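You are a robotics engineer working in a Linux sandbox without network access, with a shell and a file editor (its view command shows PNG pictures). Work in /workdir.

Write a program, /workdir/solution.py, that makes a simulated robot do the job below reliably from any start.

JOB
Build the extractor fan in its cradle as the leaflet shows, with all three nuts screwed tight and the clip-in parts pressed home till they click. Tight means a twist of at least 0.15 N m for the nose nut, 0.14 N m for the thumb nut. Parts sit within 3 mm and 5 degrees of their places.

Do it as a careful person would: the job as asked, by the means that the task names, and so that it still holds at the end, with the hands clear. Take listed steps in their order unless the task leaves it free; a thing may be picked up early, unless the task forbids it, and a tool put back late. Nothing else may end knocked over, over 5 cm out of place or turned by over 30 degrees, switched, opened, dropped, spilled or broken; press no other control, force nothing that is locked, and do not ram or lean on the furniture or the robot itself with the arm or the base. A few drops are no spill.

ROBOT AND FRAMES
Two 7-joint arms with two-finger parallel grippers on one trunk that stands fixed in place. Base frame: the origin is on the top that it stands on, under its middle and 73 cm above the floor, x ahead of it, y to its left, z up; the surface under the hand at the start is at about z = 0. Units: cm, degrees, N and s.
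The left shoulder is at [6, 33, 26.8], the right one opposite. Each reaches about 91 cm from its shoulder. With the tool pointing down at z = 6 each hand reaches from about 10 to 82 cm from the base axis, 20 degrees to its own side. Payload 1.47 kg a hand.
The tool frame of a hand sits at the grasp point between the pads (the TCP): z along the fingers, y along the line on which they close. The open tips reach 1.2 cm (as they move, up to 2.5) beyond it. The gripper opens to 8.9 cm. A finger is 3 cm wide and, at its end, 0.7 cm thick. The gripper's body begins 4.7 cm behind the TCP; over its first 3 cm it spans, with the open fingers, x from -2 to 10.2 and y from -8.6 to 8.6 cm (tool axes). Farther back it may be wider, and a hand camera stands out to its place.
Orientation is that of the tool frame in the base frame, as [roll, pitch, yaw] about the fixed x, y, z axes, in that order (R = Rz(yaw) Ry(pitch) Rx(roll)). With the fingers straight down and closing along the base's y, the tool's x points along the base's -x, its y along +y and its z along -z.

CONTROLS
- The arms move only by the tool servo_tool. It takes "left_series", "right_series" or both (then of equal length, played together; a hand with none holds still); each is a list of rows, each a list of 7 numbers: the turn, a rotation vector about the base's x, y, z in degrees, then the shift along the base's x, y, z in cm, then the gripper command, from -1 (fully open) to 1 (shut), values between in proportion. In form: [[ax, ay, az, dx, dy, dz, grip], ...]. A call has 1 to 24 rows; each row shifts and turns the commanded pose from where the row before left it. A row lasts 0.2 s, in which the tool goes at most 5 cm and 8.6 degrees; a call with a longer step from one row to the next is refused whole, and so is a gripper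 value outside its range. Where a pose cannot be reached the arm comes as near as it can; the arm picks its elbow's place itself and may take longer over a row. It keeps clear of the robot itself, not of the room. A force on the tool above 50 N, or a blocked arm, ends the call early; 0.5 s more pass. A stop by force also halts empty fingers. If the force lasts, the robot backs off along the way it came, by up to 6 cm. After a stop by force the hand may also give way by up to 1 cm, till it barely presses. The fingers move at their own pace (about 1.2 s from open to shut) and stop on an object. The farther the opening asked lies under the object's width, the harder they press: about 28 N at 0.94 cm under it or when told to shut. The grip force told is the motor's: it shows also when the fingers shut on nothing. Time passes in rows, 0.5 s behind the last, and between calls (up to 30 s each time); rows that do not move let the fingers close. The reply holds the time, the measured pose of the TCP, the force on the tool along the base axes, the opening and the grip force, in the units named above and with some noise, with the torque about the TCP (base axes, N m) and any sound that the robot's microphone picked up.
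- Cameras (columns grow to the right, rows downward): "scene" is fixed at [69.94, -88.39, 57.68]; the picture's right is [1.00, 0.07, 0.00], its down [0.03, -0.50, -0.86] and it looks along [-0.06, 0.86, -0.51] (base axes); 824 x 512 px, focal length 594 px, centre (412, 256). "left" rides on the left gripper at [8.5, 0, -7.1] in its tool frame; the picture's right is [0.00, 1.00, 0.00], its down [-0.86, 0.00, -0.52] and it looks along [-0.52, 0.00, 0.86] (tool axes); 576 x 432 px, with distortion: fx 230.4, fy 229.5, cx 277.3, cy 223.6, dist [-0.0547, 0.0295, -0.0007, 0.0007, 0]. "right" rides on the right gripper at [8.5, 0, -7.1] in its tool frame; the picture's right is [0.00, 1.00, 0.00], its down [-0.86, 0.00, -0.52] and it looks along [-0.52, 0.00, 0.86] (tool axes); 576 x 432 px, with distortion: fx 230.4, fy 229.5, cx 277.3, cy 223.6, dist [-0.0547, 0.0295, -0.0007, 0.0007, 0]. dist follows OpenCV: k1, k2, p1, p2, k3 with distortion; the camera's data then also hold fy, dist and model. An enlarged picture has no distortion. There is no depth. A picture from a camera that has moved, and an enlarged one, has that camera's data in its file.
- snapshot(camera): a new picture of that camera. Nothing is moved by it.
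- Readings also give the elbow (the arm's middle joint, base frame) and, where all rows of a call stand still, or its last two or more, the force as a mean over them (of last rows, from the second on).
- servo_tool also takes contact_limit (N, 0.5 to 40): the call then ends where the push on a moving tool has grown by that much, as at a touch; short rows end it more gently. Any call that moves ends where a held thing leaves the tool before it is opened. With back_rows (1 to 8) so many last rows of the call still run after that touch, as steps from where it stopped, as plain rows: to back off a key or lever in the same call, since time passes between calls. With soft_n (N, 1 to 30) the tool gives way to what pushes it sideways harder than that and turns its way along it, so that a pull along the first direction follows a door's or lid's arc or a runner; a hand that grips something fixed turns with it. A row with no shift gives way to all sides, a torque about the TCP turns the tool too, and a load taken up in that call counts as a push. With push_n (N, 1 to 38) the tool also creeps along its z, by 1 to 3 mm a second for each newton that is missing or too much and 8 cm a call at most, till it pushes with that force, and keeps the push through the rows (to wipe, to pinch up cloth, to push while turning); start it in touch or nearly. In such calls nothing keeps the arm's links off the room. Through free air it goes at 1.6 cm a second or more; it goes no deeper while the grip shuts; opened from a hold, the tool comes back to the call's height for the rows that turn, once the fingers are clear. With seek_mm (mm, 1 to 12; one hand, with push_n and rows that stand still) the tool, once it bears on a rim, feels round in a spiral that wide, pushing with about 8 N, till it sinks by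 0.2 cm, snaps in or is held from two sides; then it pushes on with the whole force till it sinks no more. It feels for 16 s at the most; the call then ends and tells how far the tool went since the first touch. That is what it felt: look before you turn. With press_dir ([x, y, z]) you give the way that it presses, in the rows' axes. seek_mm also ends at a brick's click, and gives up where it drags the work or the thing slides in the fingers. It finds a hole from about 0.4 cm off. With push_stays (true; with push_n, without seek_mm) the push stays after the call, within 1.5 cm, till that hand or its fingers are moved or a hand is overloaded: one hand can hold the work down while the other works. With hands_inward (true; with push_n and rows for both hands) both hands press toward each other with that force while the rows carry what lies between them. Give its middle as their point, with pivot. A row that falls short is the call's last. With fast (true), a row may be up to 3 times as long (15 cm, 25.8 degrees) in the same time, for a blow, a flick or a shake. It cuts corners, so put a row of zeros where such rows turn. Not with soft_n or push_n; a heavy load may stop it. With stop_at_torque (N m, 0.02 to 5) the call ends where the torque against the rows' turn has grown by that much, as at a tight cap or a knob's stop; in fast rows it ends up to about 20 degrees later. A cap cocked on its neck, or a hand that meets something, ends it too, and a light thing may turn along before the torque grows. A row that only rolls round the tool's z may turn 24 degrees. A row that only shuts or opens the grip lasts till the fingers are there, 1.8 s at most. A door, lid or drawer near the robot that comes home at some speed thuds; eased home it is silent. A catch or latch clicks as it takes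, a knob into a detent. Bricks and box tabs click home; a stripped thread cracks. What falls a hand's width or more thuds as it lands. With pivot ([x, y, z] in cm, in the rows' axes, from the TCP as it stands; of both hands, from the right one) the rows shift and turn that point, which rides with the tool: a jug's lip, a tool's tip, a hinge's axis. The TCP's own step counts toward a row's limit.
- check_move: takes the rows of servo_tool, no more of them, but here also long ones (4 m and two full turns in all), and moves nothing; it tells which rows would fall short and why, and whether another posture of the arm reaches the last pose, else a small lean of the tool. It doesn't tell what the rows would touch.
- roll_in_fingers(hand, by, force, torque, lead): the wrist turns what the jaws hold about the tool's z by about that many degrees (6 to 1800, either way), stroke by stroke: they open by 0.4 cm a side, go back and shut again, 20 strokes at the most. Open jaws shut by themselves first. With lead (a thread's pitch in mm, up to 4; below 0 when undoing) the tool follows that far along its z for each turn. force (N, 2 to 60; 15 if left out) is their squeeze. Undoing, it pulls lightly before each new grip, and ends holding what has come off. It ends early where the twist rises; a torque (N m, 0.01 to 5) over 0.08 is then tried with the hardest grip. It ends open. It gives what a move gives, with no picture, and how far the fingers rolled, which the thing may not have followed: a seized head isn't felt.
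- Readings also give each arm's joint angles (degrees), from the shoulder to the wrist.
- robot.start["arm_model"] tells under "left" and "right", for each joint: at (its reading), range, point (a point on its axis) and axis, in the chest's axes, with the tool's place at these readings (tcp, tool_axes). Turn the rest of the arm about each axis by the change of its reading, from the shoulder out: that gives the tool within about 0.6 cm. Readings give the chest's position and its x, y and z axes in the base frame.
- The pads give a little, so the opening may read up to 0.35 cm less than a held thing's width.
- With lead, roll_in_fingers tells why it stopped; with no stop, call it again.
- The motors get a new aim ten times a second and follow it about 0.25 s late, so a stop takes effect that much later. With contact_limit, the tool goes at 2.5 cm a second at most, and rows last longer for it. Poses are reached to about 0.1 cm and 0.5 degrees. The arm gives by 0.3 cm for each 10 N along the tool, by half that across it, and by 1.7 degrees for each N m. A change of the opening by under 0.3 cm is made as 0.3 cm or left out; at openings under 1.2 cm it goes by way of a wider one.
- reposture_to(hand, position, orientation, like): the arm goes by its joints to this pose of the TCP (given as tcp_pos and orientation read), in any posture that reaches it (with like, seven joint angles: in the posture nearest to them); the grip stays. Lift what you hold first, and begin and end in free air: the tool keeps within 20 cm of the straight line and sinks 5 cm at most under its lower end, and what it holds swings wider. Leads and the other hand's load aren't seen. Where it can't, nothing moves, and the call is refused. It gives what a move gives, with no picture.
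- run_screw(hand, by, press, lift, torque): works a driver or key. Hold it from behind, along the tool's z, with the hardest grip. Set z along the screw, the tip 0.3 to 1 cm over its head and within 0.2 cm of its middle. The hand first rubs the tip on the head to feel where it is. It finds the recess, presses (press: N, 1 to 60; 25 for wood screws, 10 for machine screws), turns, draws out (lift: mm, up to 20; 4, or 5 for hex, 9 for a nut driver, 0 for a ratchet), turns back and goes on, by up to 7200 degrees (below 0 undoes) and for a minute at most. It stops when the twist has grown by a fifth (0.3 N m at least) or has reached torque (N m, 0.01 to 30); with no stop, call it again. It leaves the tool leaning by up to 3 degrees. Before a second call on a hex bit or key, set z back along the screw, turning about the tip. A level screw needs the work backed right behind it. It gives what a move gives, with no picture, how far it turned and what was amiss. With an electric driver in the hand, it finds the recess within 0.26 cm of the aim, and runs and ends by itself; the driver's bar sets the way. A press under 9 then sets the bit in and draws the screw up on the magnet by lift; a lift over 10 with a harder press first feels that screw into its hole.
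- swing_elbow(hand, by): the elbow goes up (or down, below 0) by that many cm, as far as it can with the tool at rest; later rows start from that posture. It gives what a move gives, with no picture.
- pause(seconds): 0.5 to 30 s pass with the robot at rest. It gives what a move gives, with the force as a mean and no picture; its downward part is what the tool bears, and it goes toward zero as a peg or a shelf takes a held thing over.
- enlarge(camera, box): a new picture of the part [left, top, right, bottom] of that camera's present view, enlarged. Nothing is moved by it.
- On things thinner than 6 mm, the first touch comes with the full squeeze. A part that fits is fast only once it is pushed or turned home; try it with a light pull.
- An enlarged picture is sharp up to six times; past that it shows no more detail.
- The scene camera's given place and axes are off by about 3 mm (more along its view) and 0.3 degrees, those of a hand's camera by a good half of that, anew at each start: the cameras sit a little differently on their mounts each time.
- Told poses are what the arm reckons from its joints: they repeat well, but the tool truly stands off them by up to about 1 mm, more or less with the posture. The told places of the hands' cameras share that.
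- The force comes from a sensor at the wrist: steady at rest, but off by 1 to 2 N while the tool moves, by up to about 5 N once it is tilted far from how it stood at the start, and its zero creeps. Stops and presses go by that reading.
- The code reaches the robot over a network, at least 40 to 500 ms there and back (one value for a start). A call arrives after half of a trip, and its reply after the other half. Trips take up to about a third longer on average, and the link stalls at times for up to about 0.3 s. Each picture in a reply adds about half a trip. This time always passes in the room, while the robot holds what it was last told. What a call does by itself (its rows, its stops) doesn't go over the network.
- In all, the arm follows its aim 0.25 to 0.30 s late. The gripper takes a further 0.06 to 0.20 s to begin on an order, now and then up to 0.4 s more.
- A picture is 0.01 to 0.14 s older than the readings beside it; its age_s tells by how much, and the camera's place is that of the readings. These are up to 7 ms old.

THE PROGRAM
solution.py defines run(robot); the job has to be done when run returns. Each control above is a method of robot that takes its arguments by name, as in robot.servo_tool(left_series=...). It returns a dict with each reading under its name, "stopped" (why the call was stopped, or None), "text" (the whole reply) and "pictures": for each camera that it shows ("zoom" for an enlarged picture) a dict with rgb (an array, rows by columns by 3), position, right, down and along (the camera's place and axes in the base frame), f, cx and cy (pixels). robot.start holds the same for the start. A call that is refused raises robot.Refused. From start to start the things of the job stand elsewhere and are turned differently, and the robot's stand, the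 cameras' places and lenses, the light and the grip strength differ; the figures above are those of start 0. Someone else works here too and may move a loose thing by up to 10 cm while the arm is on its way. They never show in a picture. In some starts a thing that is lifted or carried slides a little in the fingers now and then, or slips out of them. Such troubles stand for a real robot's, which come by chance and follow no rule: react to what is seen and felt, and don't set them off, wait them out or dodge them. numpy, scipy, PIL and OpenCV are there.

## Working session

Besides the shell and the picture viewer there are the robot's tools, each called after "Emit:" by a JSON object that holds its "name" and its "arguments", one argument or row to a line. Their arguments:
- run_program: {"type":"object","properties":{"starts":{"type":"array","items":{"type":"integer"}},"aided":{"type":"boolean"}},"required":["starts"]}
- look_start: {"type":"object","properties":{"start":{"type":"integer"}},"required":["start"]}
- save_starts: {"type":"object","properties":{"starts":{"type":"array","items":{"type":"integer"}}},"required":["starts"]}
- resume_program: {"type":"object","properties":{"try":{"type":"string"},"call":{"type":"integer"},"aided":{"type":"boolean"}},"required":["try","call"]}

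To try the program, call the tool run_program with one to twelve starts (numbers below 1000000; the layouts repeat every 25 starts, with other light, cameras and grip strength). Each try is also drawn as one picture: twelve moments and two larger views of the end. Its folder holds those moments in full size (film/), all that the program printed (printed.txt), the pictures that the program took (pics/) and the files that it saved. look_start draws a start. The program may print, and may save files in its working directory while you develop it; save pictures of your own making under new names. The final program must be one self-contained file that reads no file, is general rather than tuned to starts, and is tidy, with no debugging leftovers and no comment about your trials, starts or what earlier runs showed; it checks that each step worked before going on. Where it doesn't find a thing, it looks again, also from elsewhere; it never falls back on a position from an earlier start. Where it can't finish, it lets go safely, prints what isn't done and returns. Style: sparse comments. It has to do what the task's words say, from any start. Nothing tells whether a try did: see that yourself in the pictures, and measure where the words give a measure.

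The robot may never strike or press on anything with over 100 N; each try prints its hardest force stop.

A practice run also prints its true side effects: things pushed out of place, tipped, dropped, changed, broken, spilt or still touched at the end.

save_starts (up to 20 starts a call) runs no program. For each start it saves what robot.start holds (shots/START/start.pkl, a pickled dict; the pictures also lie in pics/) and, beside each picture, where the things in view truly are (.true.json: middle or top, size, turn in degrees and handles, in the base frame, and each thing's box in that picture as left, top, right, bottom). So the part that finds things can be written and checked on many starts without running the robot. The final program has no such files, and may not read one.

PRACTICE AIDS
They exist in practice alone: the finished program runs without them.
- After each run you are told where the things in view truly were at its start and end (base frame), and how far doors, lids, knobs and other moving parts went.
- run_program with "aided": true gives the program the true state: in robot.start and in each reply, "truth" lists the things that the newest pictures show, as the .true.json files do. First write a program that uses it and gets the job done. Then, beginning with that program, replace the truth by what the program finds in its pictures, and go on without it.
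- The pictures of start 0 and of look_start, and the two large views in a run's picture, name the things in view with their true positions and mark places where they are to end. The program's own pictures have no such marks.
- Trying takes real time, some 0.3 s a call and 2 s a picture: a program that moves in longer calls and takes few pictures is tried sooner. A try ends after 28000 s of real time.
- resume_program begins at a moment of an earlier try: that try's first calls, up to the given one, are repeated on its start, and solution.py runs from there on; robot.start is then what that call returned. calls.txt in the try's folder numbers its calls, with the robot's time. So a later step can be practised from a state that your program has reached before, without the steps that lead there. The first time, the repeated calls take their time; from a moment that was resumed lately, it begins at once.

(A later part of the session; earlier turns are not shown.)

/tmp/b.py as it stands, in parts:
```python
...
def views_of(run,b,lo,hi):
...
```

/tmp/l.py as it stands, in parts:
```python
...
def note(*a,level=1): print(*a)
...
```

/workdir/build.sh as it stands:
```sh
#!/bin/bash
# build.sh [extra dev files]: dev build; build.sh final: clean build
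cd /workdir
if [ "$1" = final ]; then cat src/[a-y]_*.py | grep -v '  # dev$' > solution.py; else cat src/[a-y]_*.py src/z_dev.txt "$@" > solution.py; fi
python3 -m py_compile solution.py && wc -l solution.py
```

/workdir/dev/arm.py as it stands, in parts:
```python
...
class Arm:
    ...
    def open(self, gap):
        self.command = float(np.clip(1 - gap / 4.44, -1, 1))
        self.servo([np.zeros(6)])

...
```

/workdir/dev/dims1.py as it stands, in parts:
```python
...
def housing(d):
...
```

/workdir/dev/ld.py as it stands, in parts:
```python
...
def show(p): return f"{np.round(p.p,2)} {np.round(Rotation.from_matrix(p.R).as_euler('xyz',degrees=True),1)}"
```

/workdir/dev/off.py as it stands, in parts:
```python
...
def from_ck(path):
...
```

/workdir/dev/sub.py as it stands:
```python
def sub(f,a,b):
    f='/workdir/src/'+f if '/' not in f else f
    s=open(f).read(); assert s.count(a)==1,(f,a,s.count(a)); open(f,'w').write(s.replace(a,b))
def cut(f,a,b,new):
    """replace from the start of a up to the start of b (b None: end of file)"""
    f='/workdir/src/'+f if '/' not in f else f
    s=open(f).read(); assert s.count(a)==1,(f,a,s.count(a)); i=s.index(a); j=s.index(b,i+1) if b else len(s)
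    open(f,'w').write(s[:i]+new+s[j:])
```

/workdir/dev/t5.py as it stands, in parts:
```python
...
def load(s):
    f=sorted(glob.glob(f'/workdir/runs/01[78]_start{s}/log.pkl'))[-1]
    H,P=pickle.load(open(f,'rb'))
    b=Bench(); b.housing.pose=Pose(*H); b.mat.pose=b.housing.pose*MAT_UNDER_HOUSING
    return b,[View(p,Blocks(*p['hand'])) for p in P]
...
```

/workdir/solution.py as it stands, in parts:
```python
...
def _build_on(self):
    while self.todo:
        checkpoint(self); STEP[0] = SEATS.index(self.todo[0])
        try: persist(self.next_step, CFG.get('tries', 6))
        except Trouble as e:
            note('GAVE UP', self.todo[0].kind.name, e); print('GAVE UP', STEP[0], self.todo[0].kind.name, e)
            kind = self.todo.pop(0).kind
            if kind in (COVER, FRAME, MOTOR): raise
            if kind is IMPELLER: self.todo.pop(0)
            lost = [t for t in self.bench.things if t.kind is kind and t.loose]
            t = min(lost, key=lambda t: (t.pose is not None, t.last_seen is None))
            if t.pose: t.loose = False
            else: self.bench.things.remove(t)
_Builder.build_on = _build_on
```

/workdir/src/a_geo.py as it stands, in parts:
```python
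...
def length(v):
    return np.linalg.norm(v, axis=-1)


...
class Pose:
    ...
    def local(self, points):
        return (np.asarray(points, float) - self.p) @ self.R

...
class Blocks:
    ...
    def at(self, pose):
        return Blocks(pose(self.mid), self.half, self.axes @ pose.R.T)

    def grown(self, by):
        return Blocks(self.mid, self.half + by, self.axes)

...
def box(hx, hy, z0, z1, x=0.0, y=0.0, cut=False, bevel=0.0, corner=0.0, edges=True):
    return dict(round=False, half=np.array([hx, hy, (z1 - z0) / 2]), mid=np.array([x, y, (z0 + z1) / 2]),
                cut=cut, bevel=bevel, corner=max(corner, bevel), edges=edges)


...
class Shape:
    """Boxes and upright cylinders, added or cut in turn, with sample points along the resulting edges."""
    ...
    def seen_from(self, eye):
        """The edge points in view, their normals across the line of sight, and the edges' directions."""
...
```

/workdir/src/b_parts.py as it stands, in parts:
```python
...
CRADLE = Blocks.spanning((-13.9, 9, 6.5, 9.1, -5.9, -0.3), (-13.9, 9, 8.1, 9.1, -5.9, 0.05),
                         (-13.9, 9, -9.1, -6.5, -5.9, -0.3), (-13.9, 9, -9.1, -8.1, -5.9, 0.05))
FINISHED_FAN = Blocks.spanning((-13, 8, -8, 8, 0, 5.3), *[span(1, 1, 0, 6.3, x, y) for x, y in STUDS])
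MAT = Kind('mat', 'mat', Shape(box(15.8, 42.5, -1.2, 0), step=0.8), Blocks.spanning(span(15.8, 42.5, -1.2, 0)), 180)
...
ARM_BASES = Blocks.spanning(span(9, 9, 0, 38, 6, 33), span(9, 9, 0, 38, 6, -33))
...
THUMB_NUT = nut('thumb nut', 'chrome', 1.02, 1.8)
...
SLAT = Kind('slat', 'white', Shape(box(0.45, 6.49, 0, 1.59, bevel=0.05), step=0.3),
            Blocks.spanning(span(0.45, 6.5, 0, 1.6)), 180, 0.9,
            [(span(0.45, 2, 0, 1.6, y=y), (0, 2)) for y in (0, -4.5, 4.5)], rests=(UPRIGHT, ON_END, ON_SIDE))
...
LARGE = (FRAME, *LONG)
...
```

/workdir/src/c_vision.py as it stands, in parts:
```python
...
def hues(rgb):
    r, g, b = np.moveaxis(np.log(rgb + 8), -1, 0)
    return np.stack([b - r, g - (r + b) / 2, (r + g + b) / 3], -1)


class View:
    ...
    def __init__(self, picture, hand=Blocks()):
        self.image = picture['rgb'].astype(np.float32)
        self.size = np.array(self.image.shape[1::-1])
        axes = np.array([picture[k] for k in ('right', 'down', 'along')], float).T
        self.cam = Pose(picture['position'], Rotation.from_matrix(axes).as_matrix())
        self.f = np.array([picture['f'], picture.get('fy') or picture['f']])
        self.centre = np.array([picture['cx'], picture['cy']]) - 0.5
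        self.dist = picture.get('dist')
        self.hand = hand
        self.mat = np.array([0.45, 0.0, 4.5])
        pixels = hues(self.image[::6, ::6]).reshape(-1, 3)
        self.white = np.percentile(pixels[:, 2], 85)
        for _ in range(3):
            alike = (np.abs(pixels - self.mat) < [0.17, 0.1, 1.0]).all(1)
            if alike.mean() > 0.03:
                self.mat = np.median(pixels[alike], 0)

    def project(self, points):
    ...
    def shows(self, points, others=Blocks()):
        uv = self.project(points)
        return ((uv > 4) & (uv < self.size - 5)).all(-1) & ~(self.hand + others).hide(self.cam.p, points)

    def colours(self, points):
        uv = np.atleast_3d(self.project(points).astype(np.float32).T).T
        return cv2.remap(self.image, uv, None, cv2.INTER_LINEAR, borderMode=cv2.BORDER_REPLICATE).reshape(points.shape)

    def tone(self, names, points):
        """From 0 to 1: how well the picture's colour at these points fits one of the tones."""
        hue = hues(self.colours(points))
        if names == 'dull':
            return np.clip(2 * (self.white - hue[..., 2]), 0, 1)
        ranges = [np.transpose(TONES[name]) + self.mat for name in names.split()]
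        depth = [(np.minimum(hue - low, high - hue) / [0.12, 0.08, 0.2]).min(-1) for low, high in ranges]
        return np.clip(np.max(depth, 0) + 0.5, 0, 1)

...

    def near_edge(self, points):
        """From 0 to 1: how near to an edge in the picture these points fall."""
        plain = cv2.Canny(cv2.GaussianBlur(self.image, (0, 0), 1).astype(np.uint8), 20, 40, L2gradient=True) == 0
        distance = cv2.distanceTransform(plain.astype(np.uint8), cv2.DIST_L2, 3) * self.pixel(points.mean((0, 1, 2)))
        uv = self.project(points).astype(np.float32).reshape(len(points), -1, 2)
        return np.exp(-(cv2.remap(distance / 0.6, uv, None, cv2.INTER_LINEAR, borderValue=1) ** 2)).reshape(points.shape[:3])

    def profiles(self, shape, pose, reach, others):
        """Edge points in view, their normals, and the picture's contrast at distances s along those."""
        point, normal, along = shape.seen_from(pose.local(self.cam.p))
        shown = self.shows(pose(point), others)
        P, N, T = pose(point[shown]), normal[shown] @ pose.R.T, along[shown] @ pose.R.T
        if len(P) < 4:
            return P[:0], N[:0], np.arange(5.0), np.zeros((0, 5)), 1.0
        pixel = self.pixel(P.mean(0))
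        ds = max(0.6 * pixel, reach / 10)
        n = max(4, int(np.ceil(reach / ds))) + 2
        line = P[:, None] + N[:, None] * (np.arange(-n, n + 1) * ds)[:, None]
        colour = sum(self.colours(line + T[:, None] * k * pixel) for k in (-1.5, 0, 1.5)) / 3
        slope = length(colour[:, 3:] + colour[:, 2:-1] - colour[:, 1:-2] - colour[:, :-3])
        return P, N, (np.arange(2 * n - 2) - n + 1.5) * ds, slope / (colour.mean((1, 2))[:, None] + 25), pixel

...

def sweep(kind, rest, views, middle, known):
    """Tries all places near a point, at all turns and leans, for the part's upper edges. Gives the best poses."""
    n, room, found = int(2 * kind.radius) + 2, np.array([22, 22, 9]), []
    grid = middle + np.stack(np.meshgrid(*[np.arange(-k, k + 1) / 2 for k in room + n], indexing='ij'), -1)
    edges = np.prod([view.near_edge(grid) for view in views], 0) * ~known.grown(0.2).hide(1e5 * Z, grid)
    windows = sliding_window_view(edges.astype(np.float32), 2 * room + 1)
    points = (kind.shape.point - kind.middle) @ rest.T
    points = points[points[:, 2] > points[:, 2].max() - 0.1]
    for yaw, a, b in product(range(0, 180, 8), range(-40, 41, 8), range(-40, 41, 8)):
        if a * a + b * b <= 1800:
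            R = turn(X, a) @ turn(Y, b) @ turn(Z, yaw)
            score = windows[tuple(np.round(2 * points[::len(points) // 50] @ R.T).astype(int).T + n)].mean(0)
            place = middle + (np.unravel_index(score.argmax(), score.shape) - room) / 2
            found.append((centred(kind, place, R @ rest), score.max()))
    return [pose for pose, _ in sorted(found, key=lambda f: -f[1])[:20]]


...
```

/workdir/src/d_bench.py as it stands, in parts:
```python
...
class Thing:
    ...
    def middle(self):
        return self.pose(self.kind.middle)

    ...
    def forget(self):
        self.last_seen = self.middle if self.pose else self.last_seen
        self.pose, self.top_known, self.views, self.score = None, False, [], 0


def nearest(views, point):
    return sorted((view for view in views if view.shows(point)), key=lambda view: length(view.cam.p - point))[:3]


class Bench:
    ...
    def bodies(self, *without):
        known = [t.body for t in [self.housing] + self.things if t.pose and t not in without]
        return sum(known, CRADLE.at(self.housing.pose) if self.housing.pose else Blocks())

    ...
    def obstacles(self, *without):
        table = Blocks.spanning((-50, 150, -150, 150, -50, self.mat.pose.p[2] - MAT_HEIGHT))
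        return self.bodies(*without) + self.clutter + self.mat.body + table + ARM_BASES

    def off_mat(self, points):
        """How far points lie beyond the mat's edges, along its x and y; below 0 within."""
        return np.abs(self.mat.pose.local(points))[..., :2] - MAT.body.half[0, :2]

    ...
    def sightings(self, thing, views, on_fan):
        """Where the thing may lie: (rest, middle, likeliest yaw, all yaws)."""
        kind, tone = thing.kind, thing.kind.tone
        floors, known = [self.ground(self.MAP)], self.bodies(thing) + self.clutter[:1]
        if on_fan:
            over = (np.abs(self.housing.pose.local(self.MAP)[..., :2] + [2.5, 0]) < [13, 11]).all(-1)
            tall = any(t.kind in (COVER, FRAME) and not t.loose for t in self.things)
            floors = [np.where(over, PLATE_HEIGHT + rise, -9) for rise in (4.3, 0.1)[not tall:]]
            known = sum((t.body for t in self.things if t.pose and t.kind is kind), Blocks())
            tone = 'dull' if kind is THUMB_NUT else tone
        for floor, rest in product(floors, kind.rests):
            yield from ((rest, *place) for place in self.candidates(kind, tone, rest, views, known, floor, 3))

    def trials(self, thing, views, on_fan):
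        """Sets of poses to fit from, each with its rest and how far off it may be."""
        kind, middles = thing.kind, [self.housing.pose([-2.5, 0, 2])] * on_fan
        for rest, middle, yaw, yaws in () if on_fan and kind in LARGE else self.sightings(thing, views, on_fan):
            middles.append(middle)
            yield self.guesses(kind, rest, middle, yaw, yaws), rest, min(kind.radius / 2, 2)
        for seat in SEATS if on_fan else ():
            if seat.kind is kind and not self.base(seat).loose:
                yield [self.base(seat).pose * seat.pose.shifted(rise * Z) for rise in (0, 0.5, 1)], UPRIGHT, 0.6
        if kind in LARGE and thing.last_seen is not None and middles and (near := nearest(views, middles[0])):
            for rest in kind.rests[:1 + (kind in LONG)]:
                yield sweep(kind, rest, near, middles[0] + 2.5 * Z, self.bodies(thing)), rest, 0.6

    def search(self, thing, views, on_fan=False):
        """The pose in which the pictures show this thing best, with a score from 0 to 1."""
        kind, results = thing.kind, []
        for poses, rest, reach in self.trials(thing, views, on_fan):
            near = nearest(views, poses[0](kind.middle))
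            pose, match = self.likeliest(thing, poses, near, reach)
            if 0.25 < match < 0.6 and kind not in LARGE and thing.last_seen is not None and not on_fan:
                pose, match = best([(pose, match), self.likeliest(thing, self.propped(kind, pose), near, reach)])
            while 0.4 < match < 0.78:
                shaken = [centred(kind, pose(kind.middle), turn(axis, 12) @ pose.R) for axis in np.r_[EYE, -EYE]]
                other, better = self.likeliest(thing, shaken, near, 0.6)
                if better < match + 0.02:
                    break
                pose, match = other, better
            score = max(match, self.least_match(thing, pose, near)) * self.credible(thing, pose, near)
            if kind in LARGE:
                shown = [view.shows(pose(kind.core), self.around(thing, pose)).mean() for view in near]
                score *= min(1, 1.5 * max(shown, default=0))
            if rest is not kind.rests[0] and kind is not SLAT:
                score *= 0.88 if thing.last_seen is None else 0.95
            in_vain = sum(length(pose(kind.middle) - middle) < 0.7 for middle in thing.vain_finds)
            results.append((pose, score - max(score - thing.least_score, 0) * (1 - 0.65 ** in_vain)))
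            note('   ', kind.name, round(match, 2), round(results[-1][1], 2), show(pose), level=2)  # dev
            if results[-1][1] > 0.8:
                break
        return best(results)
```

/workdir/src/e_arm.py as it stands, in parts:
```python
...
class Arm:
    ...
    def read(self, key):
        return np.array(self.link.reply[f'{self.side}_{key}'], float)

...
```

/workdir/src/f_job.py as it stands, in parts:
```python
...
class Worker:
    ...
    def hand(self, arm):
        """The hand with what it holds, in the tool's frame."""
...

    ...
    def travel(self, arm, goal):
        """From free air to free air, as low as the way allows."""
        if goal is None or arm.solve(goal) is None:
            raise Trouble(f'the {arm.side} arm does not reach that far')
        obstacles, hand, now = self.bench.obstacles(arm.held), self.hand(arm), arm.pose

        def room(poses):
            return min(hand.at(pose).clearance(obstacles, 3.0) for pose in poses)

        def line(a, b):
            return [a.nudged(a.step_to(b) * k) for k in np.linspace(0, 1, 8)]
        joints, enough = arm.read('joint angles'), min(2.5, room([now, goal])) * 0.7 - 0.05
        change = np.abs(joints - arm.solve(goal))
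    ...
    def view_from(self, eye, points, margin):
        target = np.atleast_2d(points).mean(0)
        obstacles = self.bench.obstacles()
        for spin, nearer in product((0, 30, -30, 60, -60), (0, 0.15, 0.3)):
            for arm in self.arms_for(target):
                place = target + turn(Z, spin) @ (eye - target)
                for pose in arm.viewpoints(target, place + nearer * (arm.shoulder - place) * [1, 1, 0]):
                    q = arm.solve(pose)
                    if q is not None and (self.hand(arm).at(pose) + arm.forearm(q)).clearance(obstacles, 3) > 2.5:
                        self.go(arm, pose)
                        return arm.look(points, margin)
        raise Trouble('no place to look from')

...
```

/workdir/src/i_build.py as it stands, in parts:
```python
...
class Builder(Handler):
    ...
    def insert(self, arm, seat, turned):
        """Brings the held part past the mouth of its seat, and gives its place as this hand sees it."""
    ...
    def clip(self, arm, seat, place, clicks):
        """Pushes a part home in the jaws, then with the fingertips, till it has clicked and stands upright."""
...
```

View /tmp/m.png

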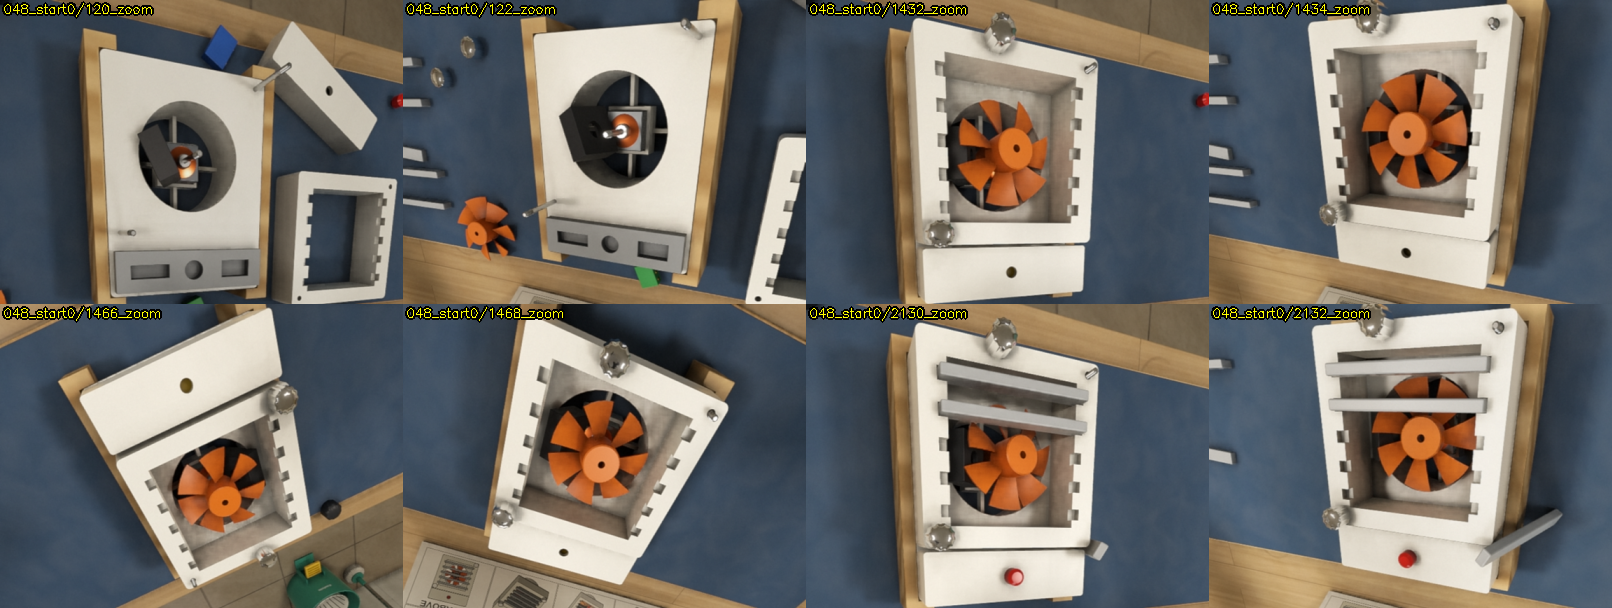

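```bash
cd /workdir && cp -r src dev/src_047 && python3 - <<'EOF'
exec(open('/workdir/dev/sub.py').read())
sub('d_bench.py'," + self.mat.body + table + ARM_BASES"," + self.mat.body + table")
sub('f_job.py',"obstacles, hand, now = self.bench.obstacles(arm.held), self.hand(arm), arm.pose","obstacles, hand, now = self.bench.obstacles(arm.held) + ARM_BASES, self.hand(arm), arm.pose")
sub('f_job.py',"obstacles = self.bench.obstacles()\n","obstacles = self.bench.obstacles() + ARM_BASES\n")
EOF
./build.sh; cat > dev/t32.py <<'EOF'
exec(open('/workdir/dev/t25.py').read().split("\nif __name__")[0])
def case(run,ck,kind,lo,hi,true,fan=True,seen=None):
    b=from_ck(f'{run}/ck{ck:02d}.pkl'); 
    ts=[t for t in b.bench.things if t.kind is kind and t.loose]
    t=min(ts,key=lambda t:(t.pose is not None,t.middle[0] if t.pose else 0)); t.forget(); t.last_seen=np.array(seen or true or [55,0,15],float)
    V=views_of(run,b,lo,hi); t0=time.time(); p,s=b.bench.search(t,V,fan)
    d=p and true and round(float(length(p(kind.middle)-true)),1)
    return f'{run} ck{ck} {lo} {kind.name} {"ABSENT" if not true else "OK " if d is not None and d<1.5 else "MISS"} {s:.2f} d={d} {p and show(p)} {time.time()-t0:.0f}s'
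S=[62.3,-1.2,12.3]
CASES=[('048_start16',12,SLAT,994,996,S),('048_start16',12,SLAT,999,1002,S),('048_start16',12,SLAT,1035,1037,S),('048_start16',12,SLAT,1109,1111,S),
 ('048_start16',16,SLAT,1414,1416,[63.3,-.8,12.3]),('048_start16',16,SLAT,1580,1582,[63.3,-.8,12.3]),
 ('048_start0',14,SLAT,2130,2132,[47.3,-17.5,7.5]),('048_start0',14,SLAT,2170,2172,[47.3,-17.5,7.5]),
 ('048_start0',10,THUMB_NUT,1432,1434,[63.1,-5.8,12.4]),('048_start0',10,THUMB_NUT,1466,1468,[63.1,-5.8,12.4]),
 ('048_start14',9,THUMB_NUT,1241,1243,None)]
def go(i): return case(*CASES[i])
if __name__=='__main__':
    from multiprocessing import Pool
    cv2.setNumThreads(1)
    idx=[i for i,c in enumerate(CASES) if len(sys.argv)<2 or sys.argv[1] in c[2].name]
    with Pool(2) as p:
        for r in p.imap(go,idx): print(r,flush=True)
EOF
python3 dev/t32.py; awk '/^== step 9/{p=1} /^== step 10/{p=0} p' runs/048_start14/log.txt | cut -c1-150 | head -16
```

```text
2041 solution.py
048_start16 ck12 994 slat MISS 0.76 d=17.3 [ 53.81 -16.64   9.68] [ 0.8 34.1 90.2] 15s
048_start16 ck12 999 slat MISS 0.36 d=7.1 [60.76 -8.19 11.94] [  0.7  -5.8 179.6] 15s
048_start16 ck12 1035 slat MISS 0.58 d=6.7 [62.61 -6.65 16.62] [-178.5   48.1 -179.2] 17s
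048_start16 ck12 1109 slat MISS 0.53 d=1.9 [59.87 -2.03 12.37] [-8.7 66.2 17.8] 16s
048_start16 ck16 1414 slat MISS 0.00 d=7.4 [60.42 -7.66 10.84] [  2.3   0.2 179.1] 14s
048_start16 ck16 1580 slat MISS 0.73 d=11.0 [53.8  -7.5  12.79] [-172.9   89.7 -173.6] 15s
048_start0 ck14 2130 slat MISS 0.49 d=19.9 [53.56  0.83 10.36] [179.4  37.1 -90.5] 11s
048_start0 ck14 2170 slat MISS 0.71 d=17.4 [58.67 -7.79 15.12] [-0.1 44.2 -0.6] 14s
== step 9 thumb nut call 1147 t=2465
t=2465 thumb nut left slack 0.6 lean 0 -> None
  confirm thumb nut 0.79 0.9 [60.15 12.65  1.2 ] [ 0. -0.  0.] [ 0.01 -0.01 -0.02]
  took thumb nut left 2.03 2.04
DROP thumb nut at 0.98 [48.4 -0.4 18.1]
TROUBLE the left arm was stopped on its way
found thumb nut  0.0 [62.98 15.74  1.74] [-30.4   1.6  -9. ]
found thumb nut on fan 0.56 [49.97 -7.32 11.71] [  7.1 -16.2   5.9]
found thumb nut  0.69 [63.81 22.46  2.16] [90.  -0.  54.9]
t=2598 thumb nut left slack 0.6 lean 0 -> None
  confirm thumb nut 0.79 1.0 [63.35 17.16  1.2 ] [ 0.  -0.  -0.4] [ 0.1   0.04 -0.01]
  took thumb nut left 2.08 2.04
  hold 0.69 [ 0.01  0.05 -0.  ] [ 0.   0.1 -0. ] | slid 0.69 [0.   0.05 0.03] [ 0.1  1.8 -0. ]
  base 0.83 [-0.08 -0.05  0.01] [ 0.02 -0.01  0.18]
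  lowered 1.15 of 1.15 [0.08 0.01] [-0.3  0.1  0.4] [-0.03 -0.12  0.  ]
  lifted 1.43 [-0.3 -0.4  0.3]multiprocessing.pool.RemoteTraceback: 
"""
Traceback (most recent call last):
  File "/workdir/dev/t32.py", line 15, in go
    def go(i): return case(*CASES[i])
                      ~~~~^^^^^^^^^^^
  File "/workdir/dev/t32.py", line 5, in case
    t=min(ts,key=lambda t:(t.pose is not None,t.middle[0] if t.pose else 0)); t.forget(); t.last_seen=np.array(seen or true or [55,0,15],float)
ValueError: min() iterable argument is empty
"""

The above exception was the direct cause of the following exception:

Traceback (most recent call last):
  File "/workdir/dev/t32.py", line 21, in <module>
    for r in p.imap(go,idx): print(r,flush=True)
             ~~~~~~^^^^^^^^
ValueError: min() iterable argument is empty
```

```bash
cd /workdir && python3 - <<'EOF'
import pickle
for n in (4,10,11,14,16):
    s=pickle.load(open(f'runs/048_start0/ck{n:02d}.pkl','rb')); print(n,len(s['things']),[(None if p is None else p[0].round(0).tolist(),l) for p,l,_ in s['things'][6:13]])
EOF
python3 - <<'EOF'
exec(open('/workdir/dev/sub.py').read())
sub('/workdir/dev/drop.txt',"            if t.pose: t.loose = False\n            else: self.bench.things.remove(t)","            t.loose, t.score = False, 1\n            t.pose = t.pose or Pose([0, 200, 0])")
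EOF
```

```text
4 15 [([53.0, 30.0, 2.0], True), ([69.0, 8.0, 1.0], True), ([55.0, -8.0, 2.0], False), ([61.0, 17.0, 1.0], True), ([63.0, 12.0, 1.0], True), ([39.0, -9.0, 2.0], True), ([35.0, -32.0, 1.0], True)]
10 15 [([53.0, 30.0, 2.0], True), ([69.0, 8.0, 1.0], True), ([55.0, -8.0, 2.0], False), ([48.0, -1.0, 12.0], False), ([63.0, 12.0, 1.0], True), ([45.0, -12.0, 7.0], False), ([45.0, -7.0, 7.0], False)]
11 14 [([53.0, 30.0, 2.0], True), ([69.0, 8.0, 1.0], True), ([55.0, -8.0, 2.0], False), ([48.0, -1.0, 12.0], False), ([45.0, -12.0, 7.0], False), ([45.0, -7.0, 7.0], False), ([45.0, -3.0, 7.0], False)]
14 14 [([53.0, 30.0, 2.0], True), ([69.0, 8.0, 1.0], True), ([55.0, -8.0, 2.0], False), ([48.0, -1.0, 12.0], False), ([45.0, -12.0, 7.0], False), ([45.0, -7.0, 7.0], False), ([45.0, -3.0, 7.0], False)]
16 14 [([53.0, 30.0, 2.0], True), ([69.0, 8.0, 1.0], True), ([55.0, -8.0, 2.0], False), ([48.0, -1.0, 12.0], False), ([45.0, -12.0, 7.0], False), ([45.0, -7.0, 7.0], False), ([45.0, -3.0, 7.0], False)]
```

```bash
cd /workdir && python3 - <<'EOF'
import pickle,glob,numpy as np
for f in glob.glob('runs/048_start0/ck*.pkl'):
    s=pickle.load(open(f,'rb')); T=s['things']; n=len(T)
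    if n<=15:
        T[7:7]=[((np.array([55.25,-7.5,8.3]),np.eye(3)),False,True),((np.array([55.4,-4.4,5.6]),np.eye(3)),False,True)]
        if n==14: T.insert(12,((np.array([63.1,-5.8,11.5]),np.eye(3)),False,True))
        pickle.dump(s,open(f,'wb'))
EOF
python3 - <<'EOF'
exec(open('/workdir/dev/sub.py').read())
sub('c_vision.py','''    def near_edge(self, points):
        """From 0 to 1: how near to an edge in the picture these points fall."""
        plain = cv2.Canny(cv2.GaussianBlur(self.image, (0, 0), 1).astype(np.uint8), 20, 40, L2gradient=True) == 0
        distance = cv2.distanceTransform(plain.astype(np.uint8), cv2.DIST_L2, 3) * self.pixel(points.mean((0, 1, 2)))
        uv = self.project(points).astype(np.float32).reshape(len(points), -1, 2)
        return np.exp(-(cv2.remap(distance / 0.6, uv, None, cv2.INTER_LINEAR, borderValue=1) ** 2)).reshape(points.shape[:3])
''','''    def near_edge(self, points, known):
        """From 0 to 1: how near these points fall to an edge in the picture that is none of the known ones."""
        edge = cv2.Canny(cv2.GaussianBlur(self.image, (0, 0), 1).astype(np.uint8), 20, 40, L2gradient=True) > 0
        pixel = self.pixel(points.mean((0, 1, 2)))
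        taken = np.zeros(edge.shape, np.uint8)
        for spot in np.round(self.project(known)).astype(int):
            cv2.circle(taken, spot, int(0.25 / pixel) + 1, 1, -1)
        distance = cv2.distanceTransform(~edge | taken, cv2.DIST_L2, 3) * pixel
        uv = self.project(points).astype(np.float32).reshape(len(points), -1, 2)
        return np.exp(-(cv2.remap(distance / 0.6, uv, None, cv2.INTER_LINEAR, borderValue=1) ** 2)).reshape(points.shape[:3])
''')
sub('c_vision.py','''def sweep(kind, rest, views, middle, known):''','''def sweep(kind, rest, views, middle, known, known_edges):''')
sub('c_vision.py','''np.prod([view.near_edge(grid) for view in views], 0)''','''np.prod([view.near_edge(grid, known_edges(view)) for view in views], 0)''')
sub('d_bench.py','''                yield sweep(kind, rest, near, middles[0] + 2.5 * Z, self.bodies(thing)), rest, 0.6''',
'''                yield sweep(kind, rest, near, middles[0] + 2.5 * Z, self.bodies(thing), lambda view: self.known_edges(view, thing)), rest, 0.6''')
sub('d_bench.py','''    def off_mat(self, points):''','''    def known_edges(self, view, *without):
        """Points on the edges that this view shows of everything known."""
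        shapes = [(t.kind.shape, t.pose) for t in [self.housing, self.mat] + self.things if t.pose and t not in without]
        points = np.concatenate([pose(shape.seen_from(pose.local(view.cam.p))[0])
                                 for shape, pose in shapes + [(CRADLE_SHAPE, self.housing.pose)]])
        return points[view.shows(points, self.bodies(*without).grown(-0.15))]

    def off_mat(self, points):''')
sub('b_parts.py','''FINISHED_FAN =''','''CRADLE_SHAPE = Shape(*[box(*half[:2], mid[2] - half[2], mid[2] + half[2], *mid[:2]) for mid, half in zip(CRADLE.mid, CRADLE.half)], step=0.3)
FINISHED_FAN =''')
EOF
./build.sh; cat > dev/t33.py <<'EOF'
exec(open('/workdir/dev/t32.py').read().split("\nif __name__")[0])
ims=[]
for c in (CASES[0],CASES[4],CASES[8]):
    run,ck,kind,lo,hi,true=c; b=from_ck(f'{run}/ck{ck:02d}.pkl')
    for v in views_of(run,b,lo,hi):
        im=v.image.astype(np.uint8)[:,:,::-1].copy(); K=b.bench.known_edges(v)
        e=cv2.Canny(cv2.GaussianBlur(v.image,(0,0),1).astype(np.uint8),20,40,L2gradient=True)>0
        m=np.zeros(e.shape,np.uint8); px=v.pixel(b.bench.housing.pose([0,0,4]))
        for s in np.round(v.project(K)).astype(int): cv2.circle(m,s,int(.25/px)+1,1,-1)
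        im[m>0]=im[m>0]*0.6+np.array([0,80,0]); im[e&(m==0)]=(0,0,255); ims.append(im)
cv2.imwrite('/tmp/m.png',np.vstack([np.hstack(ims[0::2]),np.hstack(ims[1::2])]))
EOF
python3 dev/t33.py
```

```text
2053 solution.py
```

View /tmp/m.png

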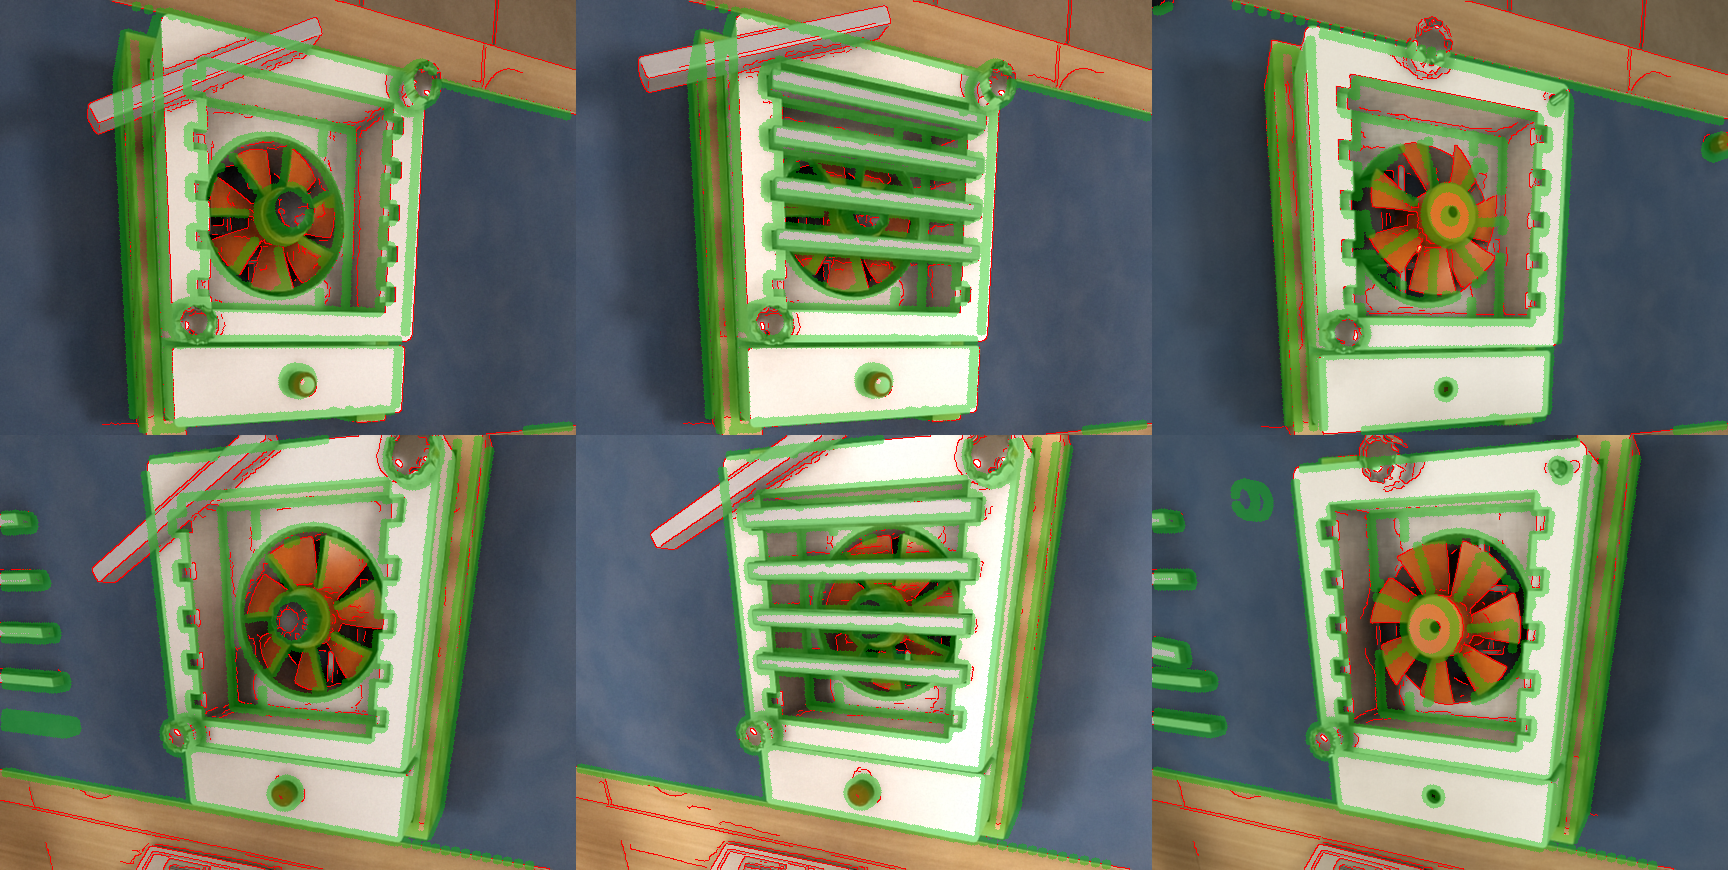

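```bash
cd /workdir && python3 - <<'EOF'
exec(open('/workdir/dev/sub.py').read())
cut('c_vision.py','    def near_edge(self, points, known):','    def profiles(','''    def at(self, layer, points, outside=0):
        uv = self.project(points).astype(np.float32).reshape(len(points), -1, 2)
        return cv2.remap(layer.astype(np.float32), uv, None, cv2.INTER_LINEAR, borderValue=outside).reshape(points.shape[:-1])

    def mark_known(self, points):
        """Notes where the edges of known things run in the picture, and which of its edges are new."""
        self.known = np.zeros(self.image.shape[:2], np.uint8)
        for point, spot in zip(points, np.round(self.project(points)).astype(int)):
            cv2.circle(self.known, spot, int(0.25 / self.pixel(point)) + 1, 1, -1)
        edges = cv2.Canny(cv2.GaussianBlur(self.image, (0, 0), 1).astype(np.uint8), 20, 40, L2gradient=True)
        self.new = (edges > 0) & (self.known == 0)

    def near_new_edge(self, points):
        """From 0 to 1: how near to a new edge these points fall."""
        distance = cv2.distanceTransform(np.uint8(~self.new), cv2.DIST_L2, 3) * self.pixel(points.mean((0, 1, 2)))
        return np.exp(-self.at(distance / 0.6, points, outside=1) ** 2)

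''')
sub('c_vision.py','''def sweep(kind, rest, views, middle, known, known_edges):''','''def sweep(kind, rest, views, middle, known):''')
sub('c_vision.py','''view.near_edge(grid, known_edges(view))''','''view.near_new_edge(grid)''')
sub('c_vision.py','''        self.hand = hand
''','''        self.hand, self.known, self.new = hand, None, None
''')
sub('c_vision.py','''        self.white = np.percentile(pixels[:, 2], 85)
''','')
sub('c_vision.py','''        hue = hues(self.colours(points))
        if names == 'dull':
            return np.clip(2 * (self.white - hue[..., 2]), 0, 1)
''','''        if names == 'glitter':
            grey = np.ptp(self.image, axis=2) < 0.3 * self.image.max(2) + 5
            return np.minimum(self.at(cv2.GaussianBlur(8 * np.float32(self.new & grey), (0, 0), 3), points), 1)
        hue = hues(self.colours(points))
''')
sub('d_bench.py',"tone = 'dull' if kind is THUMB_NUT else tone","tone = 'glitter' if kind is THUMB_NUT else tone")
sub('d_bench.py',''', self.bodies(thing), lambda view: self.known_edges(view, thing)), rest, 0.6''',''', self.bodies(thing)), rest, 0.6''')
sub('d_bench.py','''        kind, results = thing.kind, []
        for poses, rest, reach in self.trials''','''        kind, results, lost = thing.kind, [], on_fan or thing.kind in LARGE and thing.last_seen is not None
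        for view in views * lost:
            view.mark_known(self.known_edges(view, thing))
        for poses, rest, reach in self.trials''')
sub('d_bench.py','''            if rest is not kind.rests[0] and kind is not SLAT:''','''            if lost and near:
                old = [view.at(view.known, pose(kind.shape.seen_from(pose.local(view.cam.p))[0])).mean() for view in near]
                note('      old', np.round(old, 2), level=2)  # dev
                score *= min(1, 1.35 - np.mean(old))
            if rest is not kind.rests[0] and kind is not SLAT:''')
EOF
./build.sh; python3 dev/t32.py
```

```text
2065 solution.py
048_start16 ck12 994 slat MISS 0.67 d=2.1 [60.5  -1.93 12.35] [ 5.2  0.3 29.5] 14s
048_start16 ck12 999 slat MISS 0.82 d=1.6 [60.85 -1.74 11.41] [ 0.2 -1.4 27.5] 9s
048_start16 ck12 1035 slat OK  0.75 d=1.3 [60.6  -1.88 11.5 ] [-0.2 42.  27. ] 14s
048_start16 ck12 1109 slat MISS 0.70 d=1.7 [60.71 -1.89 11.57] [-0.1  3.7 27.3] 14s
048_start16 ck16 1414 slat MISS 0.86 d=1.5 [61.83 -1.17 11.59] [-0.1 -0.5 21.4] 10s
048_start16 ck16 1580 slat MISS 0.91 d=1.5 [61.93 -1.22 11.43] [-0.1 -1.3 18. ] 7s
048_start0 ck14 2130 slat MISS 0.29 d=13.0 [50.88 -6.41 11.85] [28.9 52.1 53.7] 13s
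048_start0 ck14 2170 slat MISS 0.35 d=11.4 [52.45 -8.39 11.29] [  0.1   7.2 179.6] 14s
048_start0 ck10 1432 thumb nut OK  0.71 d=0.4 [63.5  -5.85 11.36] [-5.3 -2.6  1.3] 8s
048_start0 ck10 1466 thumb nut MISS 0.71 d=23.2 [42.09  2.38 12.  ] [ 47.3   2.6 -93.2] 9s
048_start14 ck9 1241 thumb nut ABSENT 0.71 d=None [40.86 -6.26 12.04] [ 56.  -11.4 -85. ] 7s
```

```bash
cd /workdir && cat > dev/t34.py <<'EOF'
exec(open('/workdir/dev/t32.py').read().split("\nif __name__")[0])
def note(*a,level=1): print(*a)
cols=[]
for i in map(int,sys.argv[1:]):
    run,ck,kind,lo,hi,true=CASES[i][:6]; b=from_ck(f'{run}/ck{ck:02d}.pkl'); print(CASES[i])
    ts=[t for t in b.bench.things if t.kind is kind and t.loose]
    t=min(ts,key=lambda t:(t.pose is not None,t.middle[0] if t.pose else 0)); t.forget(); t.last_seen=np.array(true or [55,0,15],float)
    V=views_of(run,b,lo,hi); p,s=b.bench.search(t,V,*(CASES[i][6:7] or [True])); ims=[]
    for v in nearest(V,p(kind.middle))+V:
        im=v.image.astype(np.uint8)[:,:,::-1].copy()
        P,N,d,_,w=v.edges(kind.shape,p,0.08,b.bench.bodies(t))
        for q,ww in zip(v.project(P),w): cv2.circle(im,(int(q[0]),int(q[1])),1,(0,255,0) if ww>.4 else (0,0,255),-1)
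        ims.append(im)
    cols.append(np.vstack(ims[:2]))
cv2.imwrite('/tmp/m.png',np.hstack(cols))
EOF
python3 dev/t34.py 9 10 7 | cut -c1-120 | grep -v "old \[" | awk '$3>0.4 || $4>0.4 || /^\(/'
```

```text
('048_start0', 10, <__main__.Kind object at 0x7f88cdf9dae0>, 1466, 1468, [63.1, -5.8, 12.4])
    thumb nut 0.62 0.15 [67.36 -1.8  11.79] [-39.4 -31.1  26. ]
    thumb nut 0.64 0.64 [41.13  2.01 11.49] [  1.  -20.7   4. ]
    thumb nut 0.45 0.37 [ 51.07 -12.38  11.71] [-30.5  -1.5   3.8]
    thumb nut 0.68 0.65 [39.26  2.57 12.47] [86.8 -0.  82.4]
    thumb nut 0.75 0.71 [42.09  2.38 12.  ] [ 47.3   2.6 -93.2]
    thumb nut 0.7 0.18 [67.1  -1.76 12.62] [ 119.    -3.3 -101.3]
    thumb nut 0.52 0.17 [65.95 -1.2  13.09] [153.3  -5.6  17.2]
    thumb nut 0.65 0.62 [40.77  1.9  13.13] [-178.6  -20.8    4.2]
    thumb nut 0.44 0.37 [ 50.97 -11.58  13.08] [151.  -10.9 -10.7]
    thumb nut 0.64 0.0 [ 48.62 -12.55   7.28] [ -0.6 -25.5  -1.5]
    thumb nut 0.73 0.0 [62.93 -6.4   6.94] [  4.  -32.4  -4.1]
    thumb nut 0.65 0.51 [65.34 -4.68  7.29] [-24.7  -0.2   0.9]
    thumb nut 0.65 0.0 [ 48.97 -12.76   8.75] [116.7   0.9   8.7]
    thumb nut 0.6 0.13 [63.49 -6.08  8.42] [ 96.5  -2.3 107.1]
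    thumb nut 0.73 0.17 [59.19 -4.46  7.85] [ 70.1   0.9 -50.4]
    thumb nut 0.68 0.0 [ 48.06 -12.45   8.91] [-157.2  -19.4  -45.6]
    thumb nut 0.7 0.0 [62.93 -6.28  8.88] [176.7  25.9  -4.6]
    thumb nut 0.72 0.54 [65.48 -4.86  8.85] [-147.2    4.3   32.3]
    thumb nut 0.7 0.0 [48.14 -0.45 11.72] [ 6.4  4.5 -1.3]
('048_start14', 9, <__main__.Kind object at 0x7f88cdf9dae0>, 1241, 1243, None)
    thumb nut 0.6 0.6 [39.8   2.51 11.56] [ 2.1 32.8 -5.1]
    thumb nut 0.66 0.17 [ 39.16 -11.13  11.65] [-1.7 34.2 12.4]
    thumb nut 0.58 0.58 [39.79 -7.42 11.52] [-15.3 -15.3 -26.8]
    thumb nut 0.62 0.59 [39.89  1.95 11.98] [ 66.    0.8 148.2]
    thumb nut 0.75 0.71 [40.86 -6.26 12.04] [ 56.  -11.4 -85. ]
    thumb nut 0.72 0.69 [40.7  -9.5  12.05] [ 56.7   1.7 -93.9]
    thumb nut 0.68 0.64 [40.26  1.81 13.21] [-169.1    6.1    6.3]
    thumb nut 0.57 0.54 [40.41 -9.65 13.17] [179.5  33.1   1.4]
    thumb nut 0.58 0.55 [39.71 -6.94 13.08] [161.3  -9.9  -5. ]
    thumb nut 0.63 0.62 [ 64.68 -17.74   7.34] [-35.    0.1  -1.4]
    thumb nut 0.62 0.0 [55.62 -7.8   7.23] [ 12.6  -0.2 -12.3]
    thumb nut 0.46 0.18 [ 52.53 -10.22   7.27] [-30.3  -1.7   6. ]
    thumb nut 0.76 0.53 [ 64.07 -16.65   7.86] [55.5 -0.1  1.4]
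    thumb nut 0.68 0.0 [55.32 -6.06  8.24] [86.9 24.9  0.6]
    thumb nut 0.51 0.24 [ 51.61 -11.03   8.03] [ 85.8 -24.9 134. ]
    thumb nut 0.62 0.15 [ 63.8  -16.55   8.98] [143.7   2.8   2. ]
    thumb nut 0.69 0.0 [55.43 -6.8   8.91] [156.6   0.6  -1.9]
    thumb nut 0.45 0.17 [52.42 -9.45  8.65] [149.6  -1.4   5.2]
('048_start0', 14, <__main__.Kind object at 0x7f88cdfd3af0>, 2170, 2172, [47.3, -17.5, 7.5])
    slat 0.88 0.0 [60.37 -7.53 10.89] [ -0.    0.8 179.7]
    slat 0.93 0.0 [57.86 -7.53 10.83] [ -0.1   0.4 179.6]
    slat 0.41 0.25 [55.66 -6.56 11.23] [  -0.7   -8.4 -180. ]
    slat 0.39 0.35 [52.45 -8.39 11.29] [  0.1   7.2 179.6]
    slat 0.67 0.0 [50.1  -6.75 10.15] [ -0.   18.  179.5]
    slat 0.39 0.25 [53.28 -9.02 13.95] [ 35.9 -12.2 140.6]
    slat 0.39 0.24 [53.2  -6.99 12.57] [78.8 57.8 76.5]
```

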